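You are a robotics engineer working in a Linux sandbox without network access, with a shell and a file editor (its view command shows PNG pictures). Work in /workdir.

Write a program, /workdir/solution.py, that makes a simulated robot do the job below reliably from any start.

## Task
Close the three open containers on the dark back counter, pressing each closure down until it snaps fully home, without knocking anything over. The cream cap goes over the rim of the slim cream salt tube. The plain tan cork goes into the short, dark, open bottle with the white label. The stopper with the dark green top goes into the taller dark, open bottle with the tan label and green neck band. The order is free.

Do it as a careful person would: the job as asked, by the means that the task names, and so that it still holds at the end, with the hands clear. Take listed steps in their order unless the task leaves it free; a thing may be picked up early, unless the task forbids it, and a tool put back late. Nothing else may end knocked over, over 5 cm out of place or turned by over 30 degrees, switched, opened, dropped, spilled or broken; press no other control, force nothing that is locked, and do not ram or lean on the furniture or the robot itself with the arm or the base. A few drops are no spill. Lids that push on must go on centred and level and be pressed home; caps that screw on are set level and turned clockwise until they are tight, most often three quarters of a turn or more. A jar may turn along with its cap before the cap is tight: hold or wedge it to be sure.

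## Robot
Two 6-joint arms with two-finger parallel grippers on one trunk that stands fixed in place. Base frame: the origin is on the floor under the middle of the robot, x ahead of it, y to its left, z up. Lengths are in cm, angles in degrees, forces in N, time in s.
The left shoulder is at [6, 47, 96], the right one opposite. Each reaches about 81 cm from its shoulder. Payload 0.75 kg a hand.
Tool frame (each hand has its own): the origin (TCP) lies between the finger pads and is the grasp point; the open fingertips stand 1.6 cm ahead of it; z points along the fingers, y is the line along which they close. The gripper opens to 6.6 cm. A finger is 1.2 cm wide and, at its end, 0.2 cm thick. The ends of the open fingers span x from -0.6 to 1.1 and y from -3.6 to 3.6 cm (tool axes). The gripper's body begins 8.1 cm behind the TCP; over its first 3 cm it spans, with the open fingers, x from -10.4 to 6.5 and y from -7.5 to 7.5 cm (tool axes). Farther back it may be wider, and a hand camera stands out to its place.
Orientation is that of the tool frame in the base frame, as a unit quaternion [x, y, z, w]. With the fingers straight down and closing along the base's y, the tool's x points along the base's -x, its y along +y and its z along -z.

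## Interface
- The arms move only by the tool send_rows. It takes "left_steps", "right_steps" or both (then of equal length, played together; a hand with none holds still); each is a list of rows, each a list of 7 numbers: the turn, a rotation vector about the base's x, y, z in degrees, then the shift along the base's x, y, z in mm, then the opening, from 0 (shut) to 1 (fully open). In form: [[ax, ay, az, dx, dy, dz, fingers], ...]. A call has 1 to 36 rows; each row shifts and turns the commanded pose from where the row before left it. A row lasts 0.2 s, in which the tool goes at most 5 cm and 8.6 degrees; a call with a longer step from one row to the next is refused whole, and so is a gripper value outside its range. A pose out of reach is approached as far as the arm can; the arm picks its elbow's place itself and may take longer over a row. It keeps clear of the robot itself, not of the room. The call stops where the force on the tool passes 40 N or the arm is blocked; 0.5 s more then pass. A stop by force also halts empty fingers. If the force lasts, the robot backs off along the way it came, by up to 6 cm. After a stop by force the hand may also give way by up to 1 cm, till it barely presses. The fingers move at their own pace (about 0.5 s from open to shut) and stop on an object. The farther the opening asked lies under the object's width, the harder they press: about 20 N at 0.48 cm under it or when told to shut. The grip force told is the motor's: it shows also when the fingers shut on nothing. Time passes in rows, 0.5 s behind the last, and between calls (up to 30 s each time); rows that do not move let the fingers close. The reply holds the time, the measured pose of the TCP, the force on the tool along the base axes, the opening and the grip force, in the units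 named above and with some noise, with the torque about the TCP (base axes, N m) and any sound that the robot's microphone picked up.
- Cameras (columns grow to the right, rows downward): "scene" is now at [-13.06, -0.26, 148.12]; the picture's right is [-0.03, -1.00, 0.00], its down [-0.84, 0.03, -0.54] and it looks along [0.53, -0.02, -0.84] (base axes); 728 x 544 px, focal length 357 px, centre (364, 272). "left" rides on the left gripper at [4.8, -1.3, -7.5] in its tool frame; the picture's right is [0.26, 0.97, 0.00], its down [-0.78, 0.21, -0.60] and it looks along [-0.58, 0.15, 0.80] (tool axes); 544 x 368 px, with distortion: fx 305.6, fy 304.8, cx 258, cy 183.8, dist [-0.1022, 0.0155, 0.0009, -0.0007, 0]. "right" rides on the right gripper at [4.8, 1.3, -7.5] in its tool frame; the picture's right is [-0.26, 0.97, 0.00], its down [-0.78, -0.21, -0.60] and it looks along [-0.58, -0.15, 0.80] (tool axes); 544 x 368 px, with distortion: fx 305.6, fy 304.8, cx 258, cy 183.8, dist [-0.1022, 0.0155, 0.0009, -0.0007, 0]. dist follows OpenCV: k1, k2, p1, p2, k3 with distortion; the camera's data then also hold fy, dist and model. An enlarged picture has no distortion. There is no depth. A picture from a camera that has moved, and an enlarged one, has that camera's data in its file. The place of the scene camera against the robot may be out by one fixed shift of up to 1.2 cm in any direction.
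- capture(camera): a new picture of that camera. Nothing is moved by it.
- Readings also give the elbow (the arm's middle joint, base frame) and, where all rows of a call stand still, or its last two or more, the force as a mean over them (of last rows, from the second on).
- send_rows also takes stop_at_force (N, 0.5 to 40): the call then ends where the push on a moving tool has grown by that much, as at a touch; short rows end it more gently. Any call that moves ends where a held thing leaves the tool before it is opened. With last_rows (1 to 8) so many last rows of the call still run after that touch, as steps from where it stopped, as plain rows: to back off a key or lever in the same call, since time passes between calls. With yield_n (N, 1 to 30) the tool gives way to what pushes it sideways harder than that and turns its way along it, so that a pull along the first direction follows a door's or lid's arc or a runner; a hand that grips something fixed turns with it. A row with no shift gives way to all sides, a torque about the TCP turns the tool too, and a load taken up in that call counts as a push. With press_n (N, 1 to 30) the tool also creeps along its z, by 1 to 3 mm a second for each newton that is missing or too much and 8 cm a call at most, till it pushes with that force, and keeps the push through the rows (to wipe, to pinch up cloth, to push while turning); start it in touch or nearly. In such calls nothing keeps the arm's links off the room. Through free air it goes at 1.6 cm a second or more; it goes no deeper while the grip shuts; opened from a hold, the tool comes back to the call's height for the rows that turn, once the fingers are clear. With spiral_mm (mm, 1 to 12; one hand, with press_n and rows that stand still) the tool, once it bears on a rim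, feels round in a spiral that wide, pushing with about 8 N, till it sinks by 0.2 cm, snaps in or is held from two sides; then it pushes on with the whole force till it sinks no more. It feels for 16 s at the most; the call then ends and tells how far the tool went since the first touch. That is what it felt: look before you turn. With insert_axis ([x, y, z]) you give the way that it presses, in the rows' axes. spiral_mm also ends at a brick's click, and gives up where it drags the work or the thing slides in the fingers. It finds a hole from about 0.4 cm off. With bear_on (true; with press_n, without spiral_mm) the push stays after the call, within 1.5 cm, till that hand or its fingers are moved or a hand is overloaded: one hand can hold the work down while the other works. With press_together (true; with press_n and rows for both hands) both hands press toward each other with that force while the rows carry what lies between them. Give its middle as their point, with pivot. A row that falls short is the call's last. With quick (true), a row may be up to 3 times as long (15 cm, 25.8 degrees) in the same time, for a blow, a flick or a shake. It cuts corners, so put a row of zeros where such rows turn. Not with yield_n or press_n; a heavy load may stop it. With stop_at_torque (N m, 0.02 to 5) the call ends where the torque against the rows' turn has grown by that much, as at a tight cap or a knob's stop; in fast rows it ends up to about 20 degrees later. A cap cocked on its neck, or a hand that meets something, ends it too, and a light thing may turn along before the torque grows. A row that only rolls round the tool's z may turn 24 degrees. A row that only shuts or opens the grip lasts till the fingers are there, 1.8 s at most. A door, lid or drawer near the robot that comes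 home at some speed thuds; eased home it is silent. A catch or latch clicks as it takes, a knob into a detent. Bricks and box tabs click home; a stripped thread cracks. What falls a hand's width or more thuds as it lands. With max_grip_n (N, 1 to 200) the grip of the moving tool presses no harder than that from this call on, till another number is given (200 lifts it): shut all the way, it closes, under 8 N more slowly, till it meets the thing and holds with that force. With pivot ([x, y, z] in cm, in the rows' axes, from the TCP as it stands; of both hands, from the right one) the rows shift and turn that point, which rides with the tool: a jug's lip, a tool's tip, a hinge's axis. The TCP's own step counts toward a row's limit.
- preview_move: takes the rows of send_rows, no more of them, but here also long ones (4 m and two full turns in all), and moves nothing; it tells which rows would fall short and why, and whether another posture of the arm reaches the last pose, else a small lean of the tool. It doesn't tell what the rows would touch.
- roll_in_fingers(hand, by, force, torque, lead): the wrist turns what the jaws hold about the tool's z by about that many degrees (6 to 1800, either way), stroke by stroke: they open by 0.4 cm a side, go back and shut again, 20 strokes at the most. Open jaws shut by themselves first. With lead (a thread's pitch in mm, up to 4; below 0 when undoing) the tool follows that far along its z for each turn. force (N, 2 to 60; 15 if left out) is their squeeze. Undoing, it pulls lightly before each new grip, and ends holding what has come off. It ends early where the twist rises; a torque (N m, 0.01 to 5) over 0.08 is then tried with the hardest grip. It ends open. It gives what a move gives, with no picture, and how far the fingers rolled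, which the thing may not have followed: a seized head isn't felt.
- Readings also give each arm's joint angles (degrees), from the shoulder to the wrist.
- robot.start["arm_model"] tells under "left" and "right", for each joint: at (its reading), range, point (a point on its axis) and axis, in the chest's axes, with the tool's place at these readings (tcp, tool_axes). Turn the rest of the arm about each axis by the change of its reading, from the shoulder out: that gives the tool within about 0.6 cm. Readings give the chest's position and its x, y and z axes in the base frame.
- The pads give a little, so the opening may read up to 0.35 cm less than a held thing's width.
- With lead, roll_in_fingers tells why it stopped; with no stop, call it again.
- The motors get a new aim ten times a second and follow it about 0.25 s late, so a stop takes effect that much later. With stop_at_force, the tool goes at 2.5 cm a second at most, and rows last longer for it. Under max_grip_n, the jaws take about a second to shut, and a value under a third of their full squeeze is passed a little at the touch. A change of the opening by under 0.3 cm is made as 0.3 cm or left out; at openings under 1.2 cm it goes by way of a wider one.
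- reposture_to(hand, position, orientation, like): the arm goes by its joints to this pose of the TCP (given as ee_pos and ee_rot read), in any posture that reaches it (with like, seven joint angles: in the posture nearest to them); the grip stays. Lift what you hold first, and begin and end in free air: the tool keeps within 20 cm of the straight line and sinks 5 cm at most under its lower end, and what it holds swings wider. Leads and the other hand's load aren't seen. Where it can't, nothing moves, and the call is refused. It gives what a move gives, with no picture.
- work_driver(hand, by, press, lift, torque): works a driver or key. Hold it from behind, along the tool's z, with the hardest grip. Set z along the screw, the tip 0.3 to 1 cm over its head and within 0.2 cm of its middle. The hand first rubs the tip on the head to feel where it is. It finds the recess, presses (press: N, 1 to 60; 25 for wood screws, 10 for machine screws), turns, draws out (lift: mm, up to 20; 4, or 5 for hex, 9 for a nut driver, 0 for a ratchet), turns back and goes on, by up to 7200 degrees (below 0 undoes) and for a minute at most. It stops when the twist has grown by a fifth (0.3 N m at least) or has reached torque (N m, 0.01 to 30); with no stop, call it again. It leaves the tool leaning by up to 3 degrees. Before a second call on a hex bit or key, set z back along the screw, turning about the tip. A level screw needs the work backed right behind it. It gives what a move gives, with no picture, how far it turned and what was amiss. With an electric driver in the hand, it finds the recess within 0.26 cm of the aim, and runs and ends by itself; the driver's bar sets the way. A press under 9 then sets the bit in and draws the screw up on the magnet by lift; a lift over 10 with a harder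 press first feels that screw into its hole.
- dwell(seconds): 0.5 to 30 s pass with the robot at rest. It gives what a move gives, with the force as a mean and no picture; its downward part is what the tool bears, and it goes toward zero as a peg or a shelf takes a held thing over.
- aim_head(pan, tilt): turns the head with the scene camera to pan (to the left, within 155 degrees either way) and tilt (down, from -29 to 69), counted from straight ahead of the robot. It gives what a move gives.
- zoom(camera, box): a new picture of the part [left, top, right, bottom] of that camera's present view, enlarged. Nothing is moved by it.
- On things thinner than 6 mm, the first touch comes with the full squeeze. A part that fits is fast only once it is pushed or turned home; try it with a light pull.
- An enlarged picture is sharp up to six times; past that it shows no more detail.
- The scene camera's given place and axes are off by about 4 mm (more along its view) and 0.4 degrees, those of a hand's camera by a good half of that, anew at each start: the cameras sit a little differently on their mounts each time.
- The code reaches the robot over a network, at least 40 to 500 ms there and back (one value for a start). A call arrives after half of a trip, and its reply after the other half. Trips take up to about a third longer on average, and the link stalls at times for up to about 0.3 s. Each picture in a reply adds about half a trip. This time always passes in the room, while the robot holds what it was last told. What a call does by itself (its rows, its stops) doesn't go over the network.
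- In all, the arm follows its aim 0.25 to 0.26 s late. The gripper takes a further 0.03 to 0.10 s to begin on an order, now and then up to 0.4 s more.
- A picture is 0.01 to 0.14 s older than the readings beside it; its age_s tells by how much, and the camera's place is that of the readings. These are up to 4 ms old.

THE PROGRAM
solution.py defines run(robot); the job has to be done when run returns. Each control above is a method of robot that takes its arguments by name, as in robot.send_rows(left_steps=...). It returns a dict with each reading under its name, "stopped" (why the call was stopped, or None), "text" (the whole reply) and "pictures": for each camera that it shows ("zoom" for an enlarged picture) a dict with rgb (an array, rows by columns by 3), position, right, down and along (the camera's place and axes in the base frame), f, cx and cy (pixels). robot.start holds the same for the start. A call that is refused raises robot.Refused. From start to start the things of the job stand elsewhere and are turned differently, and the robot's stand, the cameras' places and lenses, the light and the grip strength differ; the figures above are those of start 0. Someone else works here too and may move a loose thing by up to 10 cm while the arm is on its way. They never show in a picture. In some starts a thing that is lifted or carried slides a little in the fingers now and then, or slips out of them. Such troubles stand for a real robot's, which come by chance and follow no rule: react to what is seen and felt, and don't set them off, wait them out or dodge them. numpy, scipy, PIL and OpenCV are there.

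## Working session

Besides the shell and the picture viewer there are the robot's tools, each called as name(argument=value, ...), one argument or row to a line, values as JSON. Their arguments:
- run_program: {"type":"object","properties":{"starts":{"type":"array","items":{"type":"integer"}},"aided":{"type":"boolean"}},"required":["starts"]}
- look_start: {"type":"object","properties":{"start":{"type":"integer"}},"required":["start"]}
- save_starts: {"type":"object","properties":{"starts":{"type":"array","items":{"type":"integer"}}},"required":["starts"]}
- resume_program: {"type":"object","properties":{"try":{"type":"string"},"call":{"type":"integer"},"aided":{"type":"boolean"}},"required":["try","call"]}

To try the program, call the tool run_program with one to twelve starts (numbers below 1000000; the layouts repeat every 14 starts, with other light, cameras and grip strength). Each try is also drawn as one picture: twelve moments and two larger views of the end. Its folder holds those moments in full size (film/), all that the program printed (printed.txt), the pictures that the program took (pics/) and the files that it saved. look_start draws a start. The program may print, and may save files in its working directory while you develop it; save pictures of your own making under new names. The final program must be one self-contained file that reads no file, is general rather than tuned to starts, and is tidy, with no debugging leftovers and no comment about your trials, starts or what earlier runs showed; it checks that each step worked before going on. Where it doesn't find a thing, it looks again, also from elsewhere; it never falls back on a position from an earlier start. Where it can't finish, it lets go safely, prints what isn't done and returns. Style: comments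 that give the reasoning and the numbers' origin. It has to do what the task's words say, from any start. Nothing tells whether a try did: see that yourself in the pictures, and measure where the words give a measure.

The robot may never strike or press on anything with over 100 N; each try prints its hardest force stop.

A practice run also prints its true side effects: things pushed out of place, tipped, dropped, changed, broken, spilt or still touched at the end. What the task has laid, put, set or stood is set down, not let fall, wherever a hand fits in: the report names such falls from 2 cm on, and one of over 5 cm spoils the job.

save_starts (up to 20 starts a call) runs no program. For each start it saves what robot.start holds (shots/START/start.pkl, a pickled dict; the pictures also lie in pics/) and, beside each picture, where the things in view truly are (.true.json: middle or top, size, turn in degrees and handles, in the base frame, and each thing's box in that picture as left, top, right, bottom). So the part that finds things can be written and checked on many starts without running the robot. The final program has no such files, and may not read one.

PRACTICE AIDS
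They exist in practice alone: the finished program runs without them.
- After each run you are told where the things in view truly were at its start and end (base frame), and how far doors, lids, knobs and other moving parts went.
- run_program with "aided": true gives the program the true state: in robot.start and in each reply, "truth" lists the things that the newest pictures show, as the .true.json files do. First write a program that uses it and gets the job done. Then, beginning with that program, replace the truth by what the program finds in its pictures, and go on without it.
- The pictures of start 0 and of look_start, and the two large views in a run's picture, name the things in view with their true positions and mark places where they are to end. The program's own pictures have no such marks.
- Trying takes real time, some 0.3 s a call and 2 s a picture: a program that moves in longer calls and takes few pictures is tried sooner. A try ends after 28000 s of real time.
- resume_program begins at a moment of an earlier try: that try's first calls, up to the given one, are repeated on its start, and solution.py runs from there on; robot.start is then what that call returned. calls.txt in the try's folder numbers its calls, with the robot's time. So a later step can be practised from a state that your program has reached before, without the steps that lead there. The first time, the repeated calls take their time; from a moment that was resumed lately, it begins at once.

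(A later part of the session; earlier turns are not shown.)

```bash
cd /workdir; ls dev runs; cat dev/p1_geo.py dev/p2_vis.py
```

```text
dev:
build.py
c1.py
c2.py
c3.py
cal.pkl
cal2.pkl
col.py
common.py
dbg.py
dv.py
e2.py
e3.py
e4.py
e5.py
e6.py
e7.py
e8.py
f1.py
f2.py
g1.py
jl.py
lib0.py
m.png
m2.png
mont.py
off.py
p1_geo.py
p2_vis.py
p3_arm.py
p4_scene.py
p5_plan.py
p6_task.py
plot.py
q1.py
q2.py
q3.py
rep.py
replay.py
s1.py
sb.py
shots_013_start0.pkl
shots_016_start0.pkl
st.pkl
st2.pkl
t1.py
t2.py
t3.py
t4.py
t5.py
tr.py
v0.py
x1.py
x2.py
xb.py

runs:
002_start0
003_start0
004_start0
004_start14
005_start0
005_start14
006_start14
007_start0
008_start0
009_start0
010_start0
011_start0
012_start1
012_start10
012_start11
012_start12
012_start2
012_start3
012_start4
012_start5
012_start6
012_start7
012_start8
012_start9
013_start0
014_start0
015_start0
016_start0
017_start1
017_start10
017_start2
017_start3
017_start6
017_start8
import functools
import itertools

import cv2
import numpy as np
from scipy.spatial import KDTree
from scipy.spatial.transform import Rotation

UP = np.array([0.0, 0.0, 1.0])
COUNTER_Z = 74.0  # height of the counter top above the floor
MIDDLE = np.array([41.0, 0.0, COUNTER_Z])  # of the part of the counter that the arms reach


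# ---------------------------------------------------------------- geometry

def unit(v):
    v = np.asarray(v, float)
    return v / np.maximum(np.linalg.norm(v, axis=-1, keepdims=True), 1e-12)


def norm(v):
    return np.linalg.norm(v, axis=-1)


def lattice(*axes):
    return np.stack(np.meshgrid(*axes, indexing="ij"), -1).astype(float)


def turned(rotvec):
    return cv2.Rodrigues(np.asarray(rotvec, float))[0]


def about_up(degrees):
    return turned(UP * np.radians(degrees))


def turn_of(matrix):
    return Rotation.from_matrix(matrix).as_rotvec()


def swing(a, b):
    """Rotation vector of the shortest turn from direction a to direction b."""
    axis = np.cross(a, b)
    return unit(axis) * np.arctan2(norm(axis), np.dot(a, b))


class Pose:
    """A rigid placement: origin p, and axes as the columns of R."""

    def __init__(self, p, R=None):
        self.p = np.array(p, float)
        self.R = np.eye(3) if R is None else np.array(R, float)

    def __matmul__(self, other):
        return Pose(self.world(other.p), self.R @ other.R)

    @property
    def z(self):
        return self.R[:, 2]

    def world(self, x):
        return np.asarray(x) @ self.R.T + self.p

    def local(self, x):
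        return (np.asarray(x) - self.p) @ self.R

    def inv(self):
        return Pose(-self.p @ self.R, self.R.T)

    def moved(self, shift, turn=(0, 0, 0)):
        """Shifted, and turned about its own origin, both in the outer frame's axes."""
        return Pose(self.p + shift, turned(turn) @ self.R)

    def way_to(self, other):
        return other.p - self.p, turn_of(other.R @ self.R.T)

    def toward(self, other, share):
        shift, turn = self.way_to(other)
        return self.moved(share * shift, share * turn)


def box_distance(x, low, high):
    out = np.maximum(np.asarray(low) - x, x - np.asarray(high))
    return norm(np.maximum(out, 0)) + np.minimum(out.max(-1), 0)


def rod_distance(x, a, b):
    share = np.clip((x - a) @ (b - a) / np.dot(b - a, b - a), 0, 1)
    return norm(x - a - share[..., None] * (b - a))


def in_sight(points, eye, distance, margin):
    """Which points' rays to the eye miss a body, given by its distance function."""
    ray = unit(eye - points)
    end = norm(eye - points) - 3.5  # the last stretch lies in the camera's own housing
    run = np.full(len(points), 0.1)
    free = np.ones(len(points), bool)
    while True:
        live = np.flatnonzero(free & (run < end))
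        if not len(live):
            return free
        d = distance(points[live] + run[live, None] * ray[live])
        free[live] = d > margin
        run[live] += np.maximum(0.7 * d, 0.15)


class Shape:
    """A solid of revolution about z, standing on z = 0.

    The rows run from the foot up the outside and over the top. Each holds a radius, a
    height, whether that circle shows as a line even off the outline, and the paint of
    the band up to the next row.
    """

    def __init__(self, *rows):
        r, h, self.crease, self.paint = zip(*rows)
        self.r, self.h = np.array(r, float), np.array(h, float)
        self.normal = unit(np.c_[np.diff(self.h), -np.diff(self.r)])
        self.radius, self.height = self.r.max(), self.h.max()
        self.outside = slice(np.flatnonzero(self.h == 0)[-1], self.h.argmax() + 1)

    def radius_at(self, h):
        return np.interp(h, self.h[self.outside], self.r[self.outside])

    def distance(self, x):
        h = x[..., 2]
        side = np.hypot(x[..., 0], x[..., 1]) - self.radius_at(h)
        end = np.maximum(-h, h - self.height)
        return np.where((side > 0) & (end > 0), np.hypot(side, end), np.maximum(side, end))

    def ring(self, i, share, angles):
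        """Points at the given angles, that share of the way along band i."""
        r = self.r[i] + share * (self.r[i + 1] - self.r[i])
        h = self.h[i] + share * (self.h[i + 1] - self.h[i])
        return np.stack(np.broadcast_arrays(r * np.cos(angles), r * np.sin(angles), h), -1)

    def shares(self, i, step):
        length = np.hypot(self.r[i + 1] - self.r[i], self.h[i + 1] - self.h[i])
        count = max(1, int(length / step))
        return (np.arange(count) + 0.5) / count

    def edges(self, eye, step):
        """Points and tangents of the outline and the creases, as seen from the eye."""
        bearing = np.arctan2(eye[1], eye[0])
        # Band i faces the eye where a[i] * cos(angle - bearing) + b[i] is positive.
        a = self.normal[:, 0] * np.hypot(eye[0], eye[1])
        b = self.normal[:, 1] * (eye[2] - self.h[:-1]) - self.normal[:, 0] * self.r[:-1]
        points, tangents = [], []
        for i in range(len(a)):
            if abs(b[i]) < a[i]:
                for angle in bearing + np.array([1, -1]) * np.arccos(-b[i] / a[i]):
                    points.append(self.ring(i, self.shares(i, step), angle))
                    tangents.append(unit(points[-1] - self.ring(i, 0.0, angle)))
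            if i > 0:
                count = 2 * max(4, int(np.pi * self.r[i] / step))
                angles = (np.arange(count) + 0.5) * 2 * np.pi / count
                below, above = (a[j] * np.cos(angles) + b[j] > 0 for j in (i - 1, i))
                angles = bearing + angles[below | above if self.crease[i] else below ^ above]
                points.append(self.ring(i, 0.0, angles))
                tangents.append(np.c_[-np.sin(angles), np.cos(angles), 0 * angles])
        points, tangents = np.vstack(points), np.vstack(tangents)
        seen = in_sight(points, eye, self.distance, -0.01)
        return points[seen], tangents[seen]

    def patches(self, eye, step):
        """Points of the painted surface that face the eye, and their paints."""
        points, paints = [], []
        for i, (out, up) in enumerate(self.normal):
            for share in self.shares(i, step) if self.paint[i] else ():
                count = max(6, int(2 * np.pi * self.ring(i, share, 0.0)[0] / step))
                angles = np.arange(count) * 2 * np.pi / count
                ring = self.ring(i, share, angles)
                normals = np.c_[out * np.cos(angles), out * np.sin(angles), 0 * angles + up]
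                points.append(ring[(normals * unit(eye - ring)).sum(1) > 0.25])
                paints += [self.paint[i]] * len(points[-1])
        points = np.vstack(points)
        seen = in_sight(points, eye, self.distance, -0.01)
        return points[seen], np.array(paints, int)[seen]


# Paints, numbered by their channel in View.features (0 and 1 hold the edges).
PLAIN, CREAM, CORK, GREEN, GLASS = 0, 2, 3, 4, 5

# Profiles, measured by fitting outlines to enlarged pictures from several sides.
SHAPES = {
    "tall": Shape((0, 0, 0, PLAIN), (2.99, 0, 0, PLAIN), (3.12, 0.4, 0, GLASS),
                  (3.12, 12.38, 0, GLASS), (2.8, 13.48, 0, GLASS), (2.1, 14.41, 0, GLASS),
                  (1.4, 15.18, 0, GLASS), (1.25, 15.68, 0, GLASS), (1.25, 18.0, 0, PLAIN),
                  (1.289, 18.04, 1, GREEN), (1.289, 20.92, 1, PLAIN), (1.24, 21.0, 0, PLAIN),
                  (0.936, 21.0, 1, PLAIN), (0.936, 18, 0, PLAIN)),
    "short": Shape((0, 0, 0, PLAIN), (3.35, 0, 0, PLAIN), (3.39, 0.4, 0, GLASS),
                   (3.39, 11.17, 0, GLASS), (3.2, 12.17, 0, GLASS), (2.6, 12.81, 0, GLASS),
                   (1.5, 13.14, 0, GLASS), (1.25, 13.52, 0, GLASS), (1.25, 16.15, 1, PLAIN),
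                   (0.939, 16.15, 1, PLAIN), (0.939, 13, 0, PLAIN)),
    "tube": Shape((0, 0, 0, PLAIN), (1.207, 0, 0, CREAM), (1.207, 8.78, 0, PLAIN),
                  (1.1, 8.78, 0, PLAIN), (1.1, 0.2, 0, PLAIN)),
    "cork": Shape((0, 0, 0, CORK), (0.89, 0, 0, CORK), (0.935, 1.65, 0, PLAIN),
                  (1.19, 1.65, 0, CORK), (1.19, 2.84, 0, PLAIN), (1.1, 2.99, 0, CORK),
                  (0, 2.99, 0, PLAIN)),
    "stopper": Shape((0, 0, 0, CORK), (0.89, 0, 0, CORK), (0.935, 1.67, 0, PLAIN),
                     (1.422, 1.67, 0, GREEN), (1.422, 2.88, 0, PLAIN), (1.27, 3.0, 0, GREEN),
                     (0, 3.0, 0, PLAIN)),
    "cap": Shape((0, 1.8, 0, PLAIN), (1.25, 1.8, 0, PLAIN), (1.25, 0, 0, PLAIN),
                 (1.464, 0, 0, CREAM), (1.464, 1.87, 0, PLAIN), (1.42, 1.94, 0, CREAM),
                 (0, 1.94, 0, PLAIN)),
}


class Thing:
    """A closure or a container; its pose is that of the middle of its foot."""

    def __init__(self, name, pose):
        self.name, self.shape, self.pose = name, SHAPES[name], pose

    def at_height(self, h):
        return self.pose.world(UP * h)

    @property
    def middle(self):
        return self.at_height(self.shape.height / 2)

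    @property
    def top(self):
        return self.at_height(self.shape.height)

    @property
    def lean(self):
        return np.degrees(np.arccos(np.clip(self.pose.z[2], -1, 1)))

    def distance(self, x):
        return self.shape.distance(self.pose.local(x))

    def skin(self):
        """Points all over the outside, at most 2 cm apart."""
        heights = np.linspace(0, self.shape.height, int(self.shape.height / 1.5) + 2)
        h, angle = lattice(heights, np.radians(range(0, 360, 30))).reshape(-1, 2).T
        r = self.shape.radius_at(h)
        return self.pose.world(np.c_[r * np.cos(angle), r * np.sin(angle), h])

    def edges(self, eye, step):
        return self.shape.edges(self.pose.local(eye), step)

    def patches(self, eye):
        return self.shape.patches(self.pose.local(eye), 0.25 * self.shape.radius)


class Gripper:
    """The hand's solid in the tool frame, from its data sheet and pictures of its outline."""

    TIP = np.array([0.3, 0.0, 1.6])  # midway between the fingers' ends
    BOXES = (((-2.7, -7.5, -11.2), (2.2, 7.5, -7.6)),     # finger rail
             ((2.0, -2.6, -9.2), (6.5, 2.6, -6.8)),       # hand camera
             ((-10.6, -2.6, -13.5), (-2.5, 2.6, -8.1)),   # bracket opposite the camera
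             ((-3.3, -3.3, -23.0), (3.3, 3.3, -11.0)))    # wrist
    CORNERS = np.vstack([TIP] + [lattice(*np.linspace(*box, 3).T).reshape(-1, 3) for box in BOXES])

    def __init__(self, pose, gap):
        self.pose, self.gap = pose, gap

    @staticmethod
    def section(back):
        """A finger's x from, x to, y from and y to (y from its end's inner edge) that far
        back from its end. It tapers, and toes in so that only the end touches."""
        return (np.maximum(-0.2 - 0.36 * back, -2.7), 0.8 + 0.2 * back,
                0.1 * back, np.minimum(0.15 + 0.433 * back, 2.8))

    def distance(self, x):
        x = self.pose.local(x)
        f = np.stack([x[..., 0], abs(x[..., 1]) - self.gap / 2, x[..., 2]], -1)
        back = self.TIP[2] - f[..., 2]
        x0, x1, y0, y1 = self.section(np.clip(back, 0, 7))
        taper = 0.92 * np.max([x0 - f[..., 0], f[..., 0] - x1, y0 - f[..., 1],
                               f[..., 1] - y1, -back, back - 7], 0)
        root = box_distance(f, (-2.7, 0.55, -8.1), (2.8, 2.8, -3.9))
        return np.min([taper, root] + [box_distance(x, *box) for box in self.BOXES], 0)

    def edges(self, eye, step):
        """The three edges of each finger's last 3 cm that outline it for its own camera."""
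        lines = []
        back = np.arange(0.1, 3, step)
        x0, x1, y0, y1 = self.section(back)
        across = np.arange(-0.1, 0.75, step / 2)
        for side in (1, -1):
            lines += [np.c_[x0, side * (self.gap / 2 + y0), self.TIP[2] - back],
                      np.c_[x1, side * (self.gap / 2 + y1), self.TIP[2] - back],
                      np.c_[across, 0 * across + side * self.gap / 2, 0 * across + self.TIP[2]]]
        return np.vstack(lines), np.vstack([unit(np.gradient(e, axis=0)) for e in lines])

    def patches(self, eye):
        """None: the fingers' grey is too like the counter's to tell anything."""
        return np.zeros((0, 3)), np.zeros(0, int)
# ------------------------------------------------------------------ vision

def ramp(x, zero, one):
    return np.clip((x - zero) / (one - zero), 0, 1)


def sample(image, uv, border=cv2.BORDER_CONSTANT):
    uv = uv.astype(np.float32)
    return cv2.remap(image, uv[..., 0], uv[..., 1], cv2.INTER_LINEAR, borderMode=border)


def opponent(rgb):
    """Brightness, red against green, and green against blue."""
    return np.dstack([rgb.mean(2), rgb[..., 0] - rgb[..., 1], rgb[..., 1] - rgb[..., 2]])


def slack(shift, turn):
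    """How far a pose may be off, as standard deviations in cm and degrees."""
    return np.r_[np.ones(3) * shift, np.radians(np.ones(3) * turn)] + 1e-6


class View:
    """An enlarged, hence undistorted, picture from a camera that rides on a rig (the head
    or a hand). Correcting the rig's pose corrects the picture's."""

    def __init__(self, picture, rig, mount):
        self.rgb = picture["rgb"].astype(np.float32) + 8  # the offset tames grain in the dark
        self.f, self.centre = picture["f"], np.array([picture["cx"], picture["cy"]])
        self.size = np.array(self.rgb.shape[1::-1])
        self.rig, self.mount = rig, mount
        self.tone = self.toned(self.rgb)
        self.features = functools.cache(self.make_features)

    @staticmethod
    def toned(rgb):
        """Smoothed colour in which hue counts extra, for brown glass on a brown counter."""
        return cv2.GaussianBlur(opponent(rgb) * np.float32([1, 1.5, 1.5]), (0, 0), 1.0)

    @property
    def pose(self):
        return self.rig.pose @ self.mount

    def project(self, x):
        x = self.pose.local(x)
        return self.centre + self.f * x[..., :2] / np.maximum(x[..., 2:], 0.1)

    def shows(self, uv):
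        return ((uv > 3) & (uv < self.size - 4)).all(-1)

    def pixel(self, x):
        """The size of a pixel at that point, in cm."""
        return max(self.pose.local(x)[2], 3.0) / self.f

    def normals(self, points, tangents):
        along = unit(self.project(points + 0.01 * tangents) - self.project(points))
        return along[..., ::-1] * [-1, 1]

    def make_features(self, scale):
        """The picture shrunk by scale, as six channels: edge direction (as cosine and sine
        of twice its angle, fading where the edge is faint) and likeness to each paint."""
        rgb = cv2.resize(self.rgb, None, fx=scale, fy=scale, interpolation=cv2.INTER_AREA)
        gy, gx = np.gradient(self.toned(np.sqrt(rgb)), axis=(0, 1))  # the root evens out grain
        xx, yy, xy = (gx * gx).sum(2), (gy * gy).sum(2), (gx * gy).sum(2)
        # Dividing by the strength round about leaves an edge's crest above its flanks;
        # 0.05 is the gradient of the counter's mottle.
        total = 0.5 * (xx + yy + cv2.dilate(xx + yy, np.ones((3, 3)))) + 0.05 ** 2
        # Log colour against the counter's takes out the light and the camera's cast.
        # Typical values: cream (1.2, -0.08, 0.09), cork (0.8, 0.16, 0.38),
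        # green (-0.1, -0.22, 0.08), brown glass (0.3, 0, 0.09).
        colour = opponent(np.log(cv2.GaussianBlur(rgb, (0, 0), 0.8))) - self.rig.counter_colour
        light, red, yellow = colour.transpose(2, 0, 1)
        cream = ramp(light, 0.3, 0.7) * ramp(red, 0.12, 0.05) * ramp(yellow, 0.3, 0.22)
        cork = ramp(yellow, 0.14, 0.26) * ramp(red, 0.0, 0.08) * ramp(red, 0.5, 0.35)
        green = ramp(red, -0.12, -0.2) * ramp(yellow, -0.05, 0.0) * ramp(light, 0.7, 0.4)
        glass = ramp(yellow, 0.015, 0.05) * ramp(red, -0.15, -0.08) * ramp(light, -0.2, 0.1)
        return np.dstack([(xx - yy) / total, 2 * xy / total,
                          cream, cork, green, glass]).astype(np.float32)

    def snap(self, uv, normals, reach):
        """For each point, the offset along its normal to the best edge within reach (both
        in pixels), and a weight that is 0 where there is none."""
        steps = np.arange(-reach - 1, reach + 1.1, 0.5)
        lines = uv[:, None] + steps[:, None] * normals[:, None]
        beside = (normals[:, ::-1] * [-2, 2])[:, None]
        profile = np.mean([sample(self.tone, lines + k * beside, cv2.BORDER_REPLICATE)
                           for k in (-1, 0, 1)], 0)
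        slope = norm(profile[:, 2:] - profile[:, :-2])
        before, here, after, steps = slope[:, :-2], slope[:, 1:-1], slope[:, 2:], steps[2:-2]
        merit = (here >= before) * (here > after) * np.sqrt(here)
        best = (merit * np.exp(-0.5 * (steps / reach) ** 2)).argmax(1)
        a, b, c, found = (m[np.arange(len(uv)), best] for m in (before, here, after, merit > 0))
        offset = steps[best] + 0.25 * (a - c) / np.minimum(a - 2 * b + c, -1e-6)
        weight = found * ramp(b, 0.8, 2.5) * self.shows(uv)  # grain alone gives slopes under 1
        return np.where(weight > 0, offset, 0), weight


class Sight:
    """What one view should show of one body, with the parts hidden by others left out."""

    def __init__(self, view, body, blockers=(), above=-np.inf):
        self.view, self.body = view, body
        self.blockers = [b for b in blockers if b is not body]
        self.above = above
        self.pixel = view.pixel(body.top if isinstance(body, Thing) else body.pose.p)
        self.step = max(0.1, 3 * self.pixel)
        points, tangents = body.edges(view.pose.p, self.step)
        keep = self.visible(points)
        self.share = keep.sum() / max(1, (points[:, 2] > above).sum())
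        self.points, self.tangents = points[keep], tangents[keep]

    def visible(self, points):
        world = self.body.pose.world(points)
        keep = self.view.shows(self.view.project(world)) & (points[:, 2] > self.above)
        for other in self.blockers:
            keep[keep] = in_sight(world[keep], self.view.pose.p, other.distance, 0.06)
        return keep

    def scale(self, grain):
        """The factor, in coarse steps, that shrinks the view to about grain cm a pixel."""
        return min(1.0, 2 ** (round(3 * np.log2(self.pixel / grain)) / 3))

    def outline(self):
        """World points, pixels and picture normals of the edges at the present poses."""
        world = self.body.pose.world(self.points)
        normals = self.view.normals(world, self.tangents @ self.body.pose.R.T)
        return world, self.view.project(world), normals

    def template(self):
        """World points, each with the weights that turn View.features into a score: the
        first two channels sum to the edges' match and the others to the paints'."""
        world, _, normals = self.outline()
        nx, ny = normals.T
        edge = np.zeros((len(world), 6))
        edge[:, 0], edge[:, 1] = nx * nx - ny * ny, 2 * nx * ny
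        points, paints = self.body.patches(self.view.pose.p)
        keep = self.visible(points)
        weights = np.vstack([edge / max(1, len(edge)),
                             np.eye(6)[paints[keep]] / max(1, keep.sum())])
        return np.vstack([world, self.body.pose.world(points[keep])]), weights

    def support(self):
        """The share of the outline that lies on an edge of the picture."""
        if not len(self.points):
            return 0.0
        near = max(1.0, 0.03 / self.pixel)  # the profiles are true to about 0.3 mm
        offset, weight = self.view.snap(*self.outline()[1:], 3 * near)
        return np.mean((abs(offset) < near) & (weight > 0.3))


def likeness(sums):
    """One score from 0 to 1 out of a template's channel sums: edges and paint must agree."""
    return np.maximum(sums[..., :2].sum(-1), 0) * (0.15 + 0.85 * sums[..., 2:].sum(-1))


class Adjustment:
    """Gauss-Newton on the poses of the loose bodies, each held to its first pose by its slack."""

    def __init__(self, loose):
        self.bodies = list(loose)
        self.prior = np.diag(np.concatenate(list(loose.values())) ** -2.0)
        self.total = np.zeros(len(self.prior))

    def step(self, demands):
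        """Each demand asks that world points of a sight move by offsets along picture normals."""
        left, right = self.prior.copy(), -self.prior @ self.total
        for sight, world, normals, offsets, weights in demands:
            camera = sight.view.pose
            x = camera.local(world)
            pull = np.c_[normals, -(normals * x[:, :2]).sum(1) / x[:, 2]]
            pull = (pull * sight.view.f / x[:, 2:]) @ camera.R.T
            jacobian = np.hstack([
                (int(body is sight.body) - int(body is sight.view.rig))
                * np.c_[pull, np.cross(world - body.pose.p, pull)] for body in self.bodies])
            left += jacobian.T @ (jacobian * weights[:, None])
            right += jacobian.T @ (weights * offsets)
        change = np.linalg.solve(left, right)
        self.total += change
        for body, twist in zip(self.bodies, change.reshape(-1, 6)):
            body.pose = body.pose.moved(twist[:3], twist[3:])


def refine(sights, loose, reach=0.25):
    """Draw the outlines onto the pictures' edges, from up to reach (cm) away."""
    sights = [s for s in sights if len(s.points)]
    adjustment = Adjustment(loose)
    for cm in np.geomspace(reach, 0.05, 8):
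        demands = []
        for sight in sights:
            pixels = max(2.0, cm / sight.pixel)
            world, uv, normals = sight.outline()
            offsets, weights = sight.view.snap(uv, normals, pixels)
            # Far edges are likely another thing's. Neighbours err alike, so a point
            # counts as no better than 1 pixel or 0.4 mm.
            weights /= (1 + (2.5 * offsets / pixels) ** 2) ** 2 * max(1, 0.04 / sight.pixel) ** 2
            demands.append((sight, world, normals, offsets, weights))
        adjustment.step(demands)


class Match:
    """The best place for the joint template of one view's sights, when it is slid over the
    picture by up to reach (cm), rolled (degrees) and resized."""

    def __init__(self, sights, reach, rolls=(0,), sizes=(1,)):
        self.sights = [s for s in sights if len(s.points) >= 8]
        self.score, self.goals = 0.0, []
        if not self.sights:
            return
        typical = sorted(self.sights, key=lambda s: s.pixel)[len(self.sights) // 2]
        # The farther off the thing may be, the less exact its template: use coarser pixels.
        self.scale = scale = typical.scale(0.05 + 0.015 * typical.body.shape.radius + 0.03 * reach)
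        span = int(reach / typical.pixel * scale) + 1
        world, weights = map(np.vstack, zip(*[s.template() for s in self.sights]))
        uv, weights = typical.view.project(world), np.float32(weights / len(self.sights))
        features = typical.view.features(scale)
        last = np.array(features.shape[1::-1]) - 1
        features = np.pad(features, ((span, span), (span, span), (0, 0)))
        middle, width = uv.mean(0), 2 * span + 1
        shifts = lattice(*[np.arange(-span, span + 1)] * 2)[..., ::-1]
        nearness = 1 - 0.15 * (norm(shifts) / span) ** 2  # a tie goes to the nearer match
        for roll, size in itertools.product(rolls, sizes):
            warp = size * about_up(roll)[:2, :2]
            spots = np.rint(((uv - middle) @ warp + middle + 0.5) * scale - 0.5).astype(int)
            sums = np.zeros((width, width, 6), np.float32)
            for (u, v), weight in zip(np.clip(spots, 0, last), weights):
                sums += features[v:v + width, u:u + width] * weight
            score = likeness(sums) * nearness
            if score.max() > self.score:
                self.score = score.max()
                shift = middle + shifts.reshape(-1, 2)[score.argmax()] / scale
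                self.goals = [(s.outline()[1] - middle) @ warp + shift for s in self.sights]

    def demands(self):
        for sight, goal in zip(self.sights, self.goals):
            world, now, _ = sight.outline()
            weight = np.full(len(world), 4 * self.scale ** 2 / len(world))  # half a grain
            for axis in np.eye(2):
                yield sight, world, np.tile(axis, (len(world), 1)), (goal - now) @ axis, weight


def follow(matches, loose):
    """Move the loose bodies so that they show where the matches found them."""
    adjustment = Adjustment(loose)
    for _ in range(3):
        adjustment.step([demand for match in matches for demand in match.demands()])


def scan(sight, shifts, grain):
    """Try the body at each of these shifts, which lie grain (cm) apart, in true perspective.
    Yields the score and the pose of the three best places."""
    shifts = shifts.reshape(-1, 3)
    world, weights = sight.template()
    scale = sight.scale(grain)
    uv = (sight.view.project(world[:, None] + shifts) + 0.5) * scale - 0.5
    score = likeness(np.einsum("psc,pc->sc", sample(sight.view.features(scale), uv), weights))
    for _ in range(3):
        best = shifts[score.argmax()]
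        yield score.max(), sight.body.pose.moved(best)
        score[norm(shifts - best) < 6 * grain] = 0
```

```bash
cd /workdir; cat dev/p3_arm.py
```

```text
# ------------------------------------------------------------------- robot

class Setback(Exception):
    """A step did not work, so the job has to be looked at afresh."""


def camera_pose(picture):
    axes = np.c_[picture["right"], picture["down"], picture["along"]]
    return Pose(picture["position"], Rotation.from_matrix(axes).as_matrix())


def tool_axes(yaw, tilt):
    """Fingers that close level and lean by tilt from straight down toward the bearing yaw."""
    return about_up(yaw) @ turned([0, -np.radians(tilt), 0]) @ np.diag([-1.0, 1.0, -1.0])


class Camera:
    """What the head and the hands share: a camera at self.mount on a rig at self.pose."""

    def __init__(self, robot, name):
        self.robot, self.name = robot, name
        self.lens = robot.start["pictures"][name]
        self.counter_colour = None

    def look(self, point, radius):
        """An enlarged view that holds a ball of that radius (cm) about the point."""
        x = (self.pose @ self.mount).local(point)
        flat = x[:2] / max(x[2], 1.0)
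        k1, k2 = self.lens.get("dist", (0, 0))[:2]
        r2 = min(flat @ flat, 1.5)
        size = np.array(self.lens["rgb"].shape[1::-1], float)
        centre = flat * (1 + k1 * r2 + k2 * r2 * r2) * self.lens["f"]
        centre += self.lens["cx"], self.lens["cy"]
        share = 2 * radius * self.lens["f"] / max(x[2], 1.0) / size[1]
        half = size / 2 * np.clip(share, 1 / 6, 1)  # no more detail past six times
        centre = np.clip(centre, half, size - half)
        reply = self.robot.zoom(camera=self.name, box=np.r_[centre - half, centre + half].tolist())
        return View(reply["pictures"]["zoom"], self, self.mount)

    def overview(self):
        """A view of the whole work area. Most of its middle is bare, so the median colour
        there, in the first such view, is the counter's."""
        view = self.look(MIDDLE + 4 * UP, 38)
        if self.counter_colour is None:
            uv = view.project(MIDDLE + lattice(range(-8, 8), range(-15, 15), [0])[:, :, 0])
            self.counter_colour = np.median(
                sample(opponent(np.log(view.rgb)), uv, cv2.BORDER_REPLICATE), (0, 1))
        return view


class Head(Camera):
    def __init__(self, robot):
        super().__init__(robot, "scene")
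        self.mount = Pose([0, 0, 0])
        robot.aim_head(pan=0, tilt=50)  # at the middle of the work area
        self.pose = camera_pose(robot.capture(camera=self.name)["pictures"][self.name])


class Posture:
    """The elbow-up, wrist-down posture of an arm for a tool pose, in closed form."""

    UPPER, FORE, HAND = 30.59, 30.0, 19.97  # link lengths, from the joints in arm_model

    def __init__(self, shoulder, tool):
        wrist = tool.p - self.HAND * tool.z
        span = wrist - shoulder
        reach = norm(span)
        side = unit(np.cross(UP, span))
        cosine = (self.UPPER ** 2 + reach ** 2 - self.FORE ** 2) / (2 * self.UPPER * reach)
        upper = turned(-side * np.arccos(np.clip(cosine, -1, 1))) @ unit(span)
        elbow = shoulder + self.UPPER * upper
        fore = unit(wrist - elbow)
        hinge = unit(np.cross(fore, tool.z))
        self.tool, self.reach = tool, reach
        # The joints: waist, shoulder, elbow, forearm roll, wrist pitch, wrist spin.
        self.axes = np.array([UP, side, side, fore, hinge, tool.z])
        self.points = np.array([shoulder, shoulder, elbow, wrist, wrist, wrist])

    def levers(self, point):
        """How a point that rides with the hand moves for a radian of each joint."""
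        return np.cross(self.axes, point - self.points)

    def strain(self):
        """0 when at ease, 1 just short of a stretched arm, a straight wrist or a joint's stop."""
        _, _, side, fore, hinge, z = self.axes
        cosines = np.clip([side @ hinge, fore @ z, hinge @ self.tool.R[:, 1]], -1, 1)
        roll, pitch, spin = np.degrees(np.arccos(cosines))
        return max(ramp(self.reach, 52, 59), ramp(roll, 30, 140), ramp(spin, 110, 165),
                   ramp(pitch, 35, 14), ramp(pitch, 105, 122))

    def distance(self, x):
        """From the two long links, taken as rods 9 cm thick."""
        shoulder, elbow, wrist = self.points[1:4]
        return np.minimum(rod_distance(x, shoulder, elbow), rod_distance(x, elbow, wrist)) - 4.5


class Arm(Gripper, Camera):
    """One arm. Its motors read the tool at self.read; the cameras put it at self.pose."""

    OPEN = 6.6
    STILL = (np.zeros(3), np.zeros(3))
    SHOULDER = np.eye(6)[1]
    # How far each joint gives under load (radians per N cm), from its lag against its torque.
    GIVE = np.radians([0, 1 / 320, 1 / 600, 1 / 600, 1 / 600, 0])

    def __init__(self, robot, name):
        Camera.__init__(self, robot, name)
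        self.side = 1 if name == "left" else -1
        self.shoulder = np.add(robot.start["arm_model"][name]["point"][1],
                               robot.start["chest position"])
        self.shift_error, self.wrist_error = np.zeros(3), np.zeros(3)
        self.opening = 1.0
        self.snapped = False
        self.held = self.grip = None  # the thing in the fingers and its pose in the tool frame
        self.take(robot.start)
        self.command = self.read
        self.mount = self.read.inv() @ camera_pose(self.lens)

    def take(self, reply):
        """Take in a reply's readings."""
        self.read = Pose(reply[self.name + "_ee_pos"],
                         Rotation.from_quat(reply[self.name + "_ee_rot"]).as_matrix())
        self.gap = reply[self.name + "_finger_gap"]
        self.force = np.array(reply[self.name + "_wrist_force"])
        self.posture = Posture(self.shoulder, self.read)
        self.pose = self.read.moved(self.shift_error, self.wrist_error @ self.posture.axes[3:])
        self.carry()

    def carry(self):
        if self.held:
            self.held.pose = self.pose @ self.grip

    def learn(self):
        """Keep what a fit found. The turn is put down to the three wrist joints, so that it
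        carries over to other postures."""
        self.shift_error, turn = self.read.way_to(self.pose)
        self.wrist_error = np.linalg.solve(self.posture.axes[3:].T, turn)
        if self.held:
            self.grip = self.pose.inv() @ self.held.pose

    def find_fingers(self, view):
        """Correct the camera's mount, which may be 1 cm off, by where it shows the fingers."""
        steps = np.linspace(-1, 1, 31)
        _, pose = next(scan(Sight(view, self), lattice(steps, steps, steps), 0.06))
        fingers = Gripper(pose, self.gap)
        sight = Sight(view, fingers)
        refine([sight], {fingers: slack(0.1, 0.2)}, 0.1)
        dbg(1, 'fingers', self.name, self.pose.local(fingers.pose.p), '%.2f' % sight.support())  #D
        if sight.support() > 0.7:
            self.mount = view.mount = fingers.pose.inv() @ view.pose

    def reading_for(self, pose):
        """What is read when the tool truly has this pose."""
        read = pose
        for _ in range(2):
            axes = Posture(self.shoulder, read).axes[3:]
            read = pose.moved(-self.shift_error, -self.wrist_error @ axes)
        return read

    def distance(self, x):
        return np.minimum(super().distance(x), self.posture.distance(x))

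    def send(self, steps):
        """Play (shift in cm, turn in radians) steps, one a row."""
        rows = [np.r_[np.degrees(turn), 10 * shift, self.opening].tolist() for shift, turn in steps]
        reply = self.robot.send_rows(**{self.name + "_steps": rows})
        self.take(reply)
        self.snapped |= "snap" in reply["text"]
        for step in steps:
            self.command = self.command.moved(*step)
        trouble = reply["stopped"]
        if "short by" in reply["text"] or norm(self.command.p - self.read.p) > 7:
            trouble = trouble or "the arm fell short"
        if trouble:
            self.command = self.read
        if self.held and self.gap < 1.2:  # no closure is that thin anywhere
            trouble, self.held = f"the {self.held.name} slipped out of the fingers", None
        if trouble:
            raise Setback(trouble)

    def set_gap(self, gap):
        self.opening = gap / self.OPEN
        self.send([self.STILL] * 2)

    def move(self, shift, turn, speed):
        """At up to speed cm and 6 degrees a row."""
        count = int(max(norm(shift) / speed, np.degrees(norm(turn)) / 6)) + 1
        steps = [(shift / count, turn / count)] * count + [self.STILL]
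        for first in range(0, len(steps), 36):
            self.send(steps[first:first + 36])

    def go(self, pose, speed=2.0):
        """Straight to a true pose. Friction and weight leave the hand up to 2 cm short of it."""
        self.move(*self.command.way_to(self.reading_for(pose)), speed)

    def go_on(self, pose):
        """Farther in the direction of the last move, so that the command keeps its lead."""
        self.move(*self.pose.way_to(pose), 0.5)

    def turn_joints(self, change):
        posture = Posture(self.shoulder, self.command)
        step = change @ posture.levers(self.command.p) / 2, change @ posture.axes / 2
        self.send([step, step, self.STILL])

    def dip(self, point, drop, turns=0):
        """Lower a point of the tool frame by the shoulder, adding these turns of the joints.

        Straight moves wobble, as each joint sticks and slips in its turn. So only the shoulder
        lowers the hand, while friction keeps the other joints nearly as they were aimed.
        """
        lever = self.posture.levers(self.pose.world(point))[1]
        self.turn_joints(turns - self.SHOULDER * drop / lever[2])

    def above(self, pose, height):
        """The pose from which the shoulder alone brings the tool that far down into this one."""
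        posture = Posture(self.shoulder, pose)
        lever = posture.levers(pose.p)[1]
        return pose.moved(height * lever / lever[2], height * posture.axes[1] / lever[2])

    def steering(self, spot, goal):
        """How far a spot of the hand would miss the goal on its arc about the shoulder, and
        the turns that mend it. They go to the waist and the wrist, whose dead bands of about
        0.3 degrees are the smallest."""
        levers = self.posture.levers(spot)
        landing = np.eye(3)[:, :2] - np.outer(UP, levers[1, :2] / levers[1, 2])
        miss = (goal - spot) @ landing
        use = np.array([1, 0, 0, 0.5, 1, 0])
        turns = use * (miss @ np.linalg.pinv(use[:, None] * levers @ landing))
        turns *= max(1, 0.08 / max(norm(miss), 0.01))  # the arm ignores steps under 0.8 mm
        return norm(miss), turns / max(1, norm(turns) / np.radians(2))

    def lower(self, point, goal, near, hover):
        """Bring a point of the tool frame down toward the goal, till it is under hover cm above
        it and aimed at it within near cm. Tells whether it got there before passing the goal."""
        for _ in range(60):
            spot = self.pose.world(point)
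            height = spot[2] - goal[2]
            miss, turns = self.steering(spot, goal)
            dbg(2, 'lower miss%.2f' % miss, spot - goal, self.force)  #D
            if height < 0.06 or self.force[2] > 20:  # plainly more than the joints' friction
                break
            if height < hover and miss < near:
                return True
            drop = np.clip(0.4 * (height - hover), 0.15, 0.6) * (height > hover + 3 * max(0, miss - 0.15))
            self.dip(point, drop, turns * (miss > near / 2))
        return False

    def drop_in(self, point, goal):
        """From a hover, go down in one quick step, which leaves the hand least time to stray.
        Tells whether the point sank past the goal; if not, it is raised clear again."""
        def height():
            return self.pose.world(point)[2] - goal[2]

        for _ in range(6):
            self.lower(point, goal, 0.04, 0.35)
            self.dip(point, 0.6 + max(0, min(height(), 0.35)))  # on a rim, 0.6 cm gives about 5 N
            if -0.3 < height() < 0.12:
                self.dip(point, 0.3)
            dbg(2, 'drop', self.pose.world(point) - goal, self.force)  #D
            if height() < 0.12:  # or else the step only took up the shoulder's dead band
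                break
        if height() < -0.3:
            return True
        self.dip(point, -1.8)
        for _ in range(12):
            if height() < 0.3:
                self.dip(point, -0.4)
        self.dip(point, 1.0)  # half of the dead band
        return False

    def press(self, point, travel):
        """Push a point of the tool frame straight down, 3 N harder at each step, until a
        snap is heard, it has gone travel cm or the force nears the arm's limit. Then ease off."""
        start = self.pose.world(point)
        lead = self.read.way_to(self.command)
        for _ in range(24):
            spot = self.pose.world(point)
            if self.snapped or start[2] - spot[2] > travel or self.force[2] > 34:
                break
            # A container tilts along with the least sideways drift, so that is steered out.
            drift, turns = self.steering(spot, np.r_[start[:2], spot[2]])
            push = -3 * self.posture.levers(spot)[:, 2] * self.GIVE
            self.turn_joints(push * (drift < 0.25) + turns * (drift > 0.05))
            dbg(2, 'press', self.pose.world(point) - start, self.force, self.gap, self.snapped)  #D
        drift = (self.pose.world(point) - start) * [1, 1, 0]
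        shift, turn = self.command.way_to(self.read.moved(*lead).moved(-drift))
        self.send([(shift / 4, turn / 4)] * 4)
        dbg(2, 'eased', self.pose.world(point) - start, self.force)  #D
```

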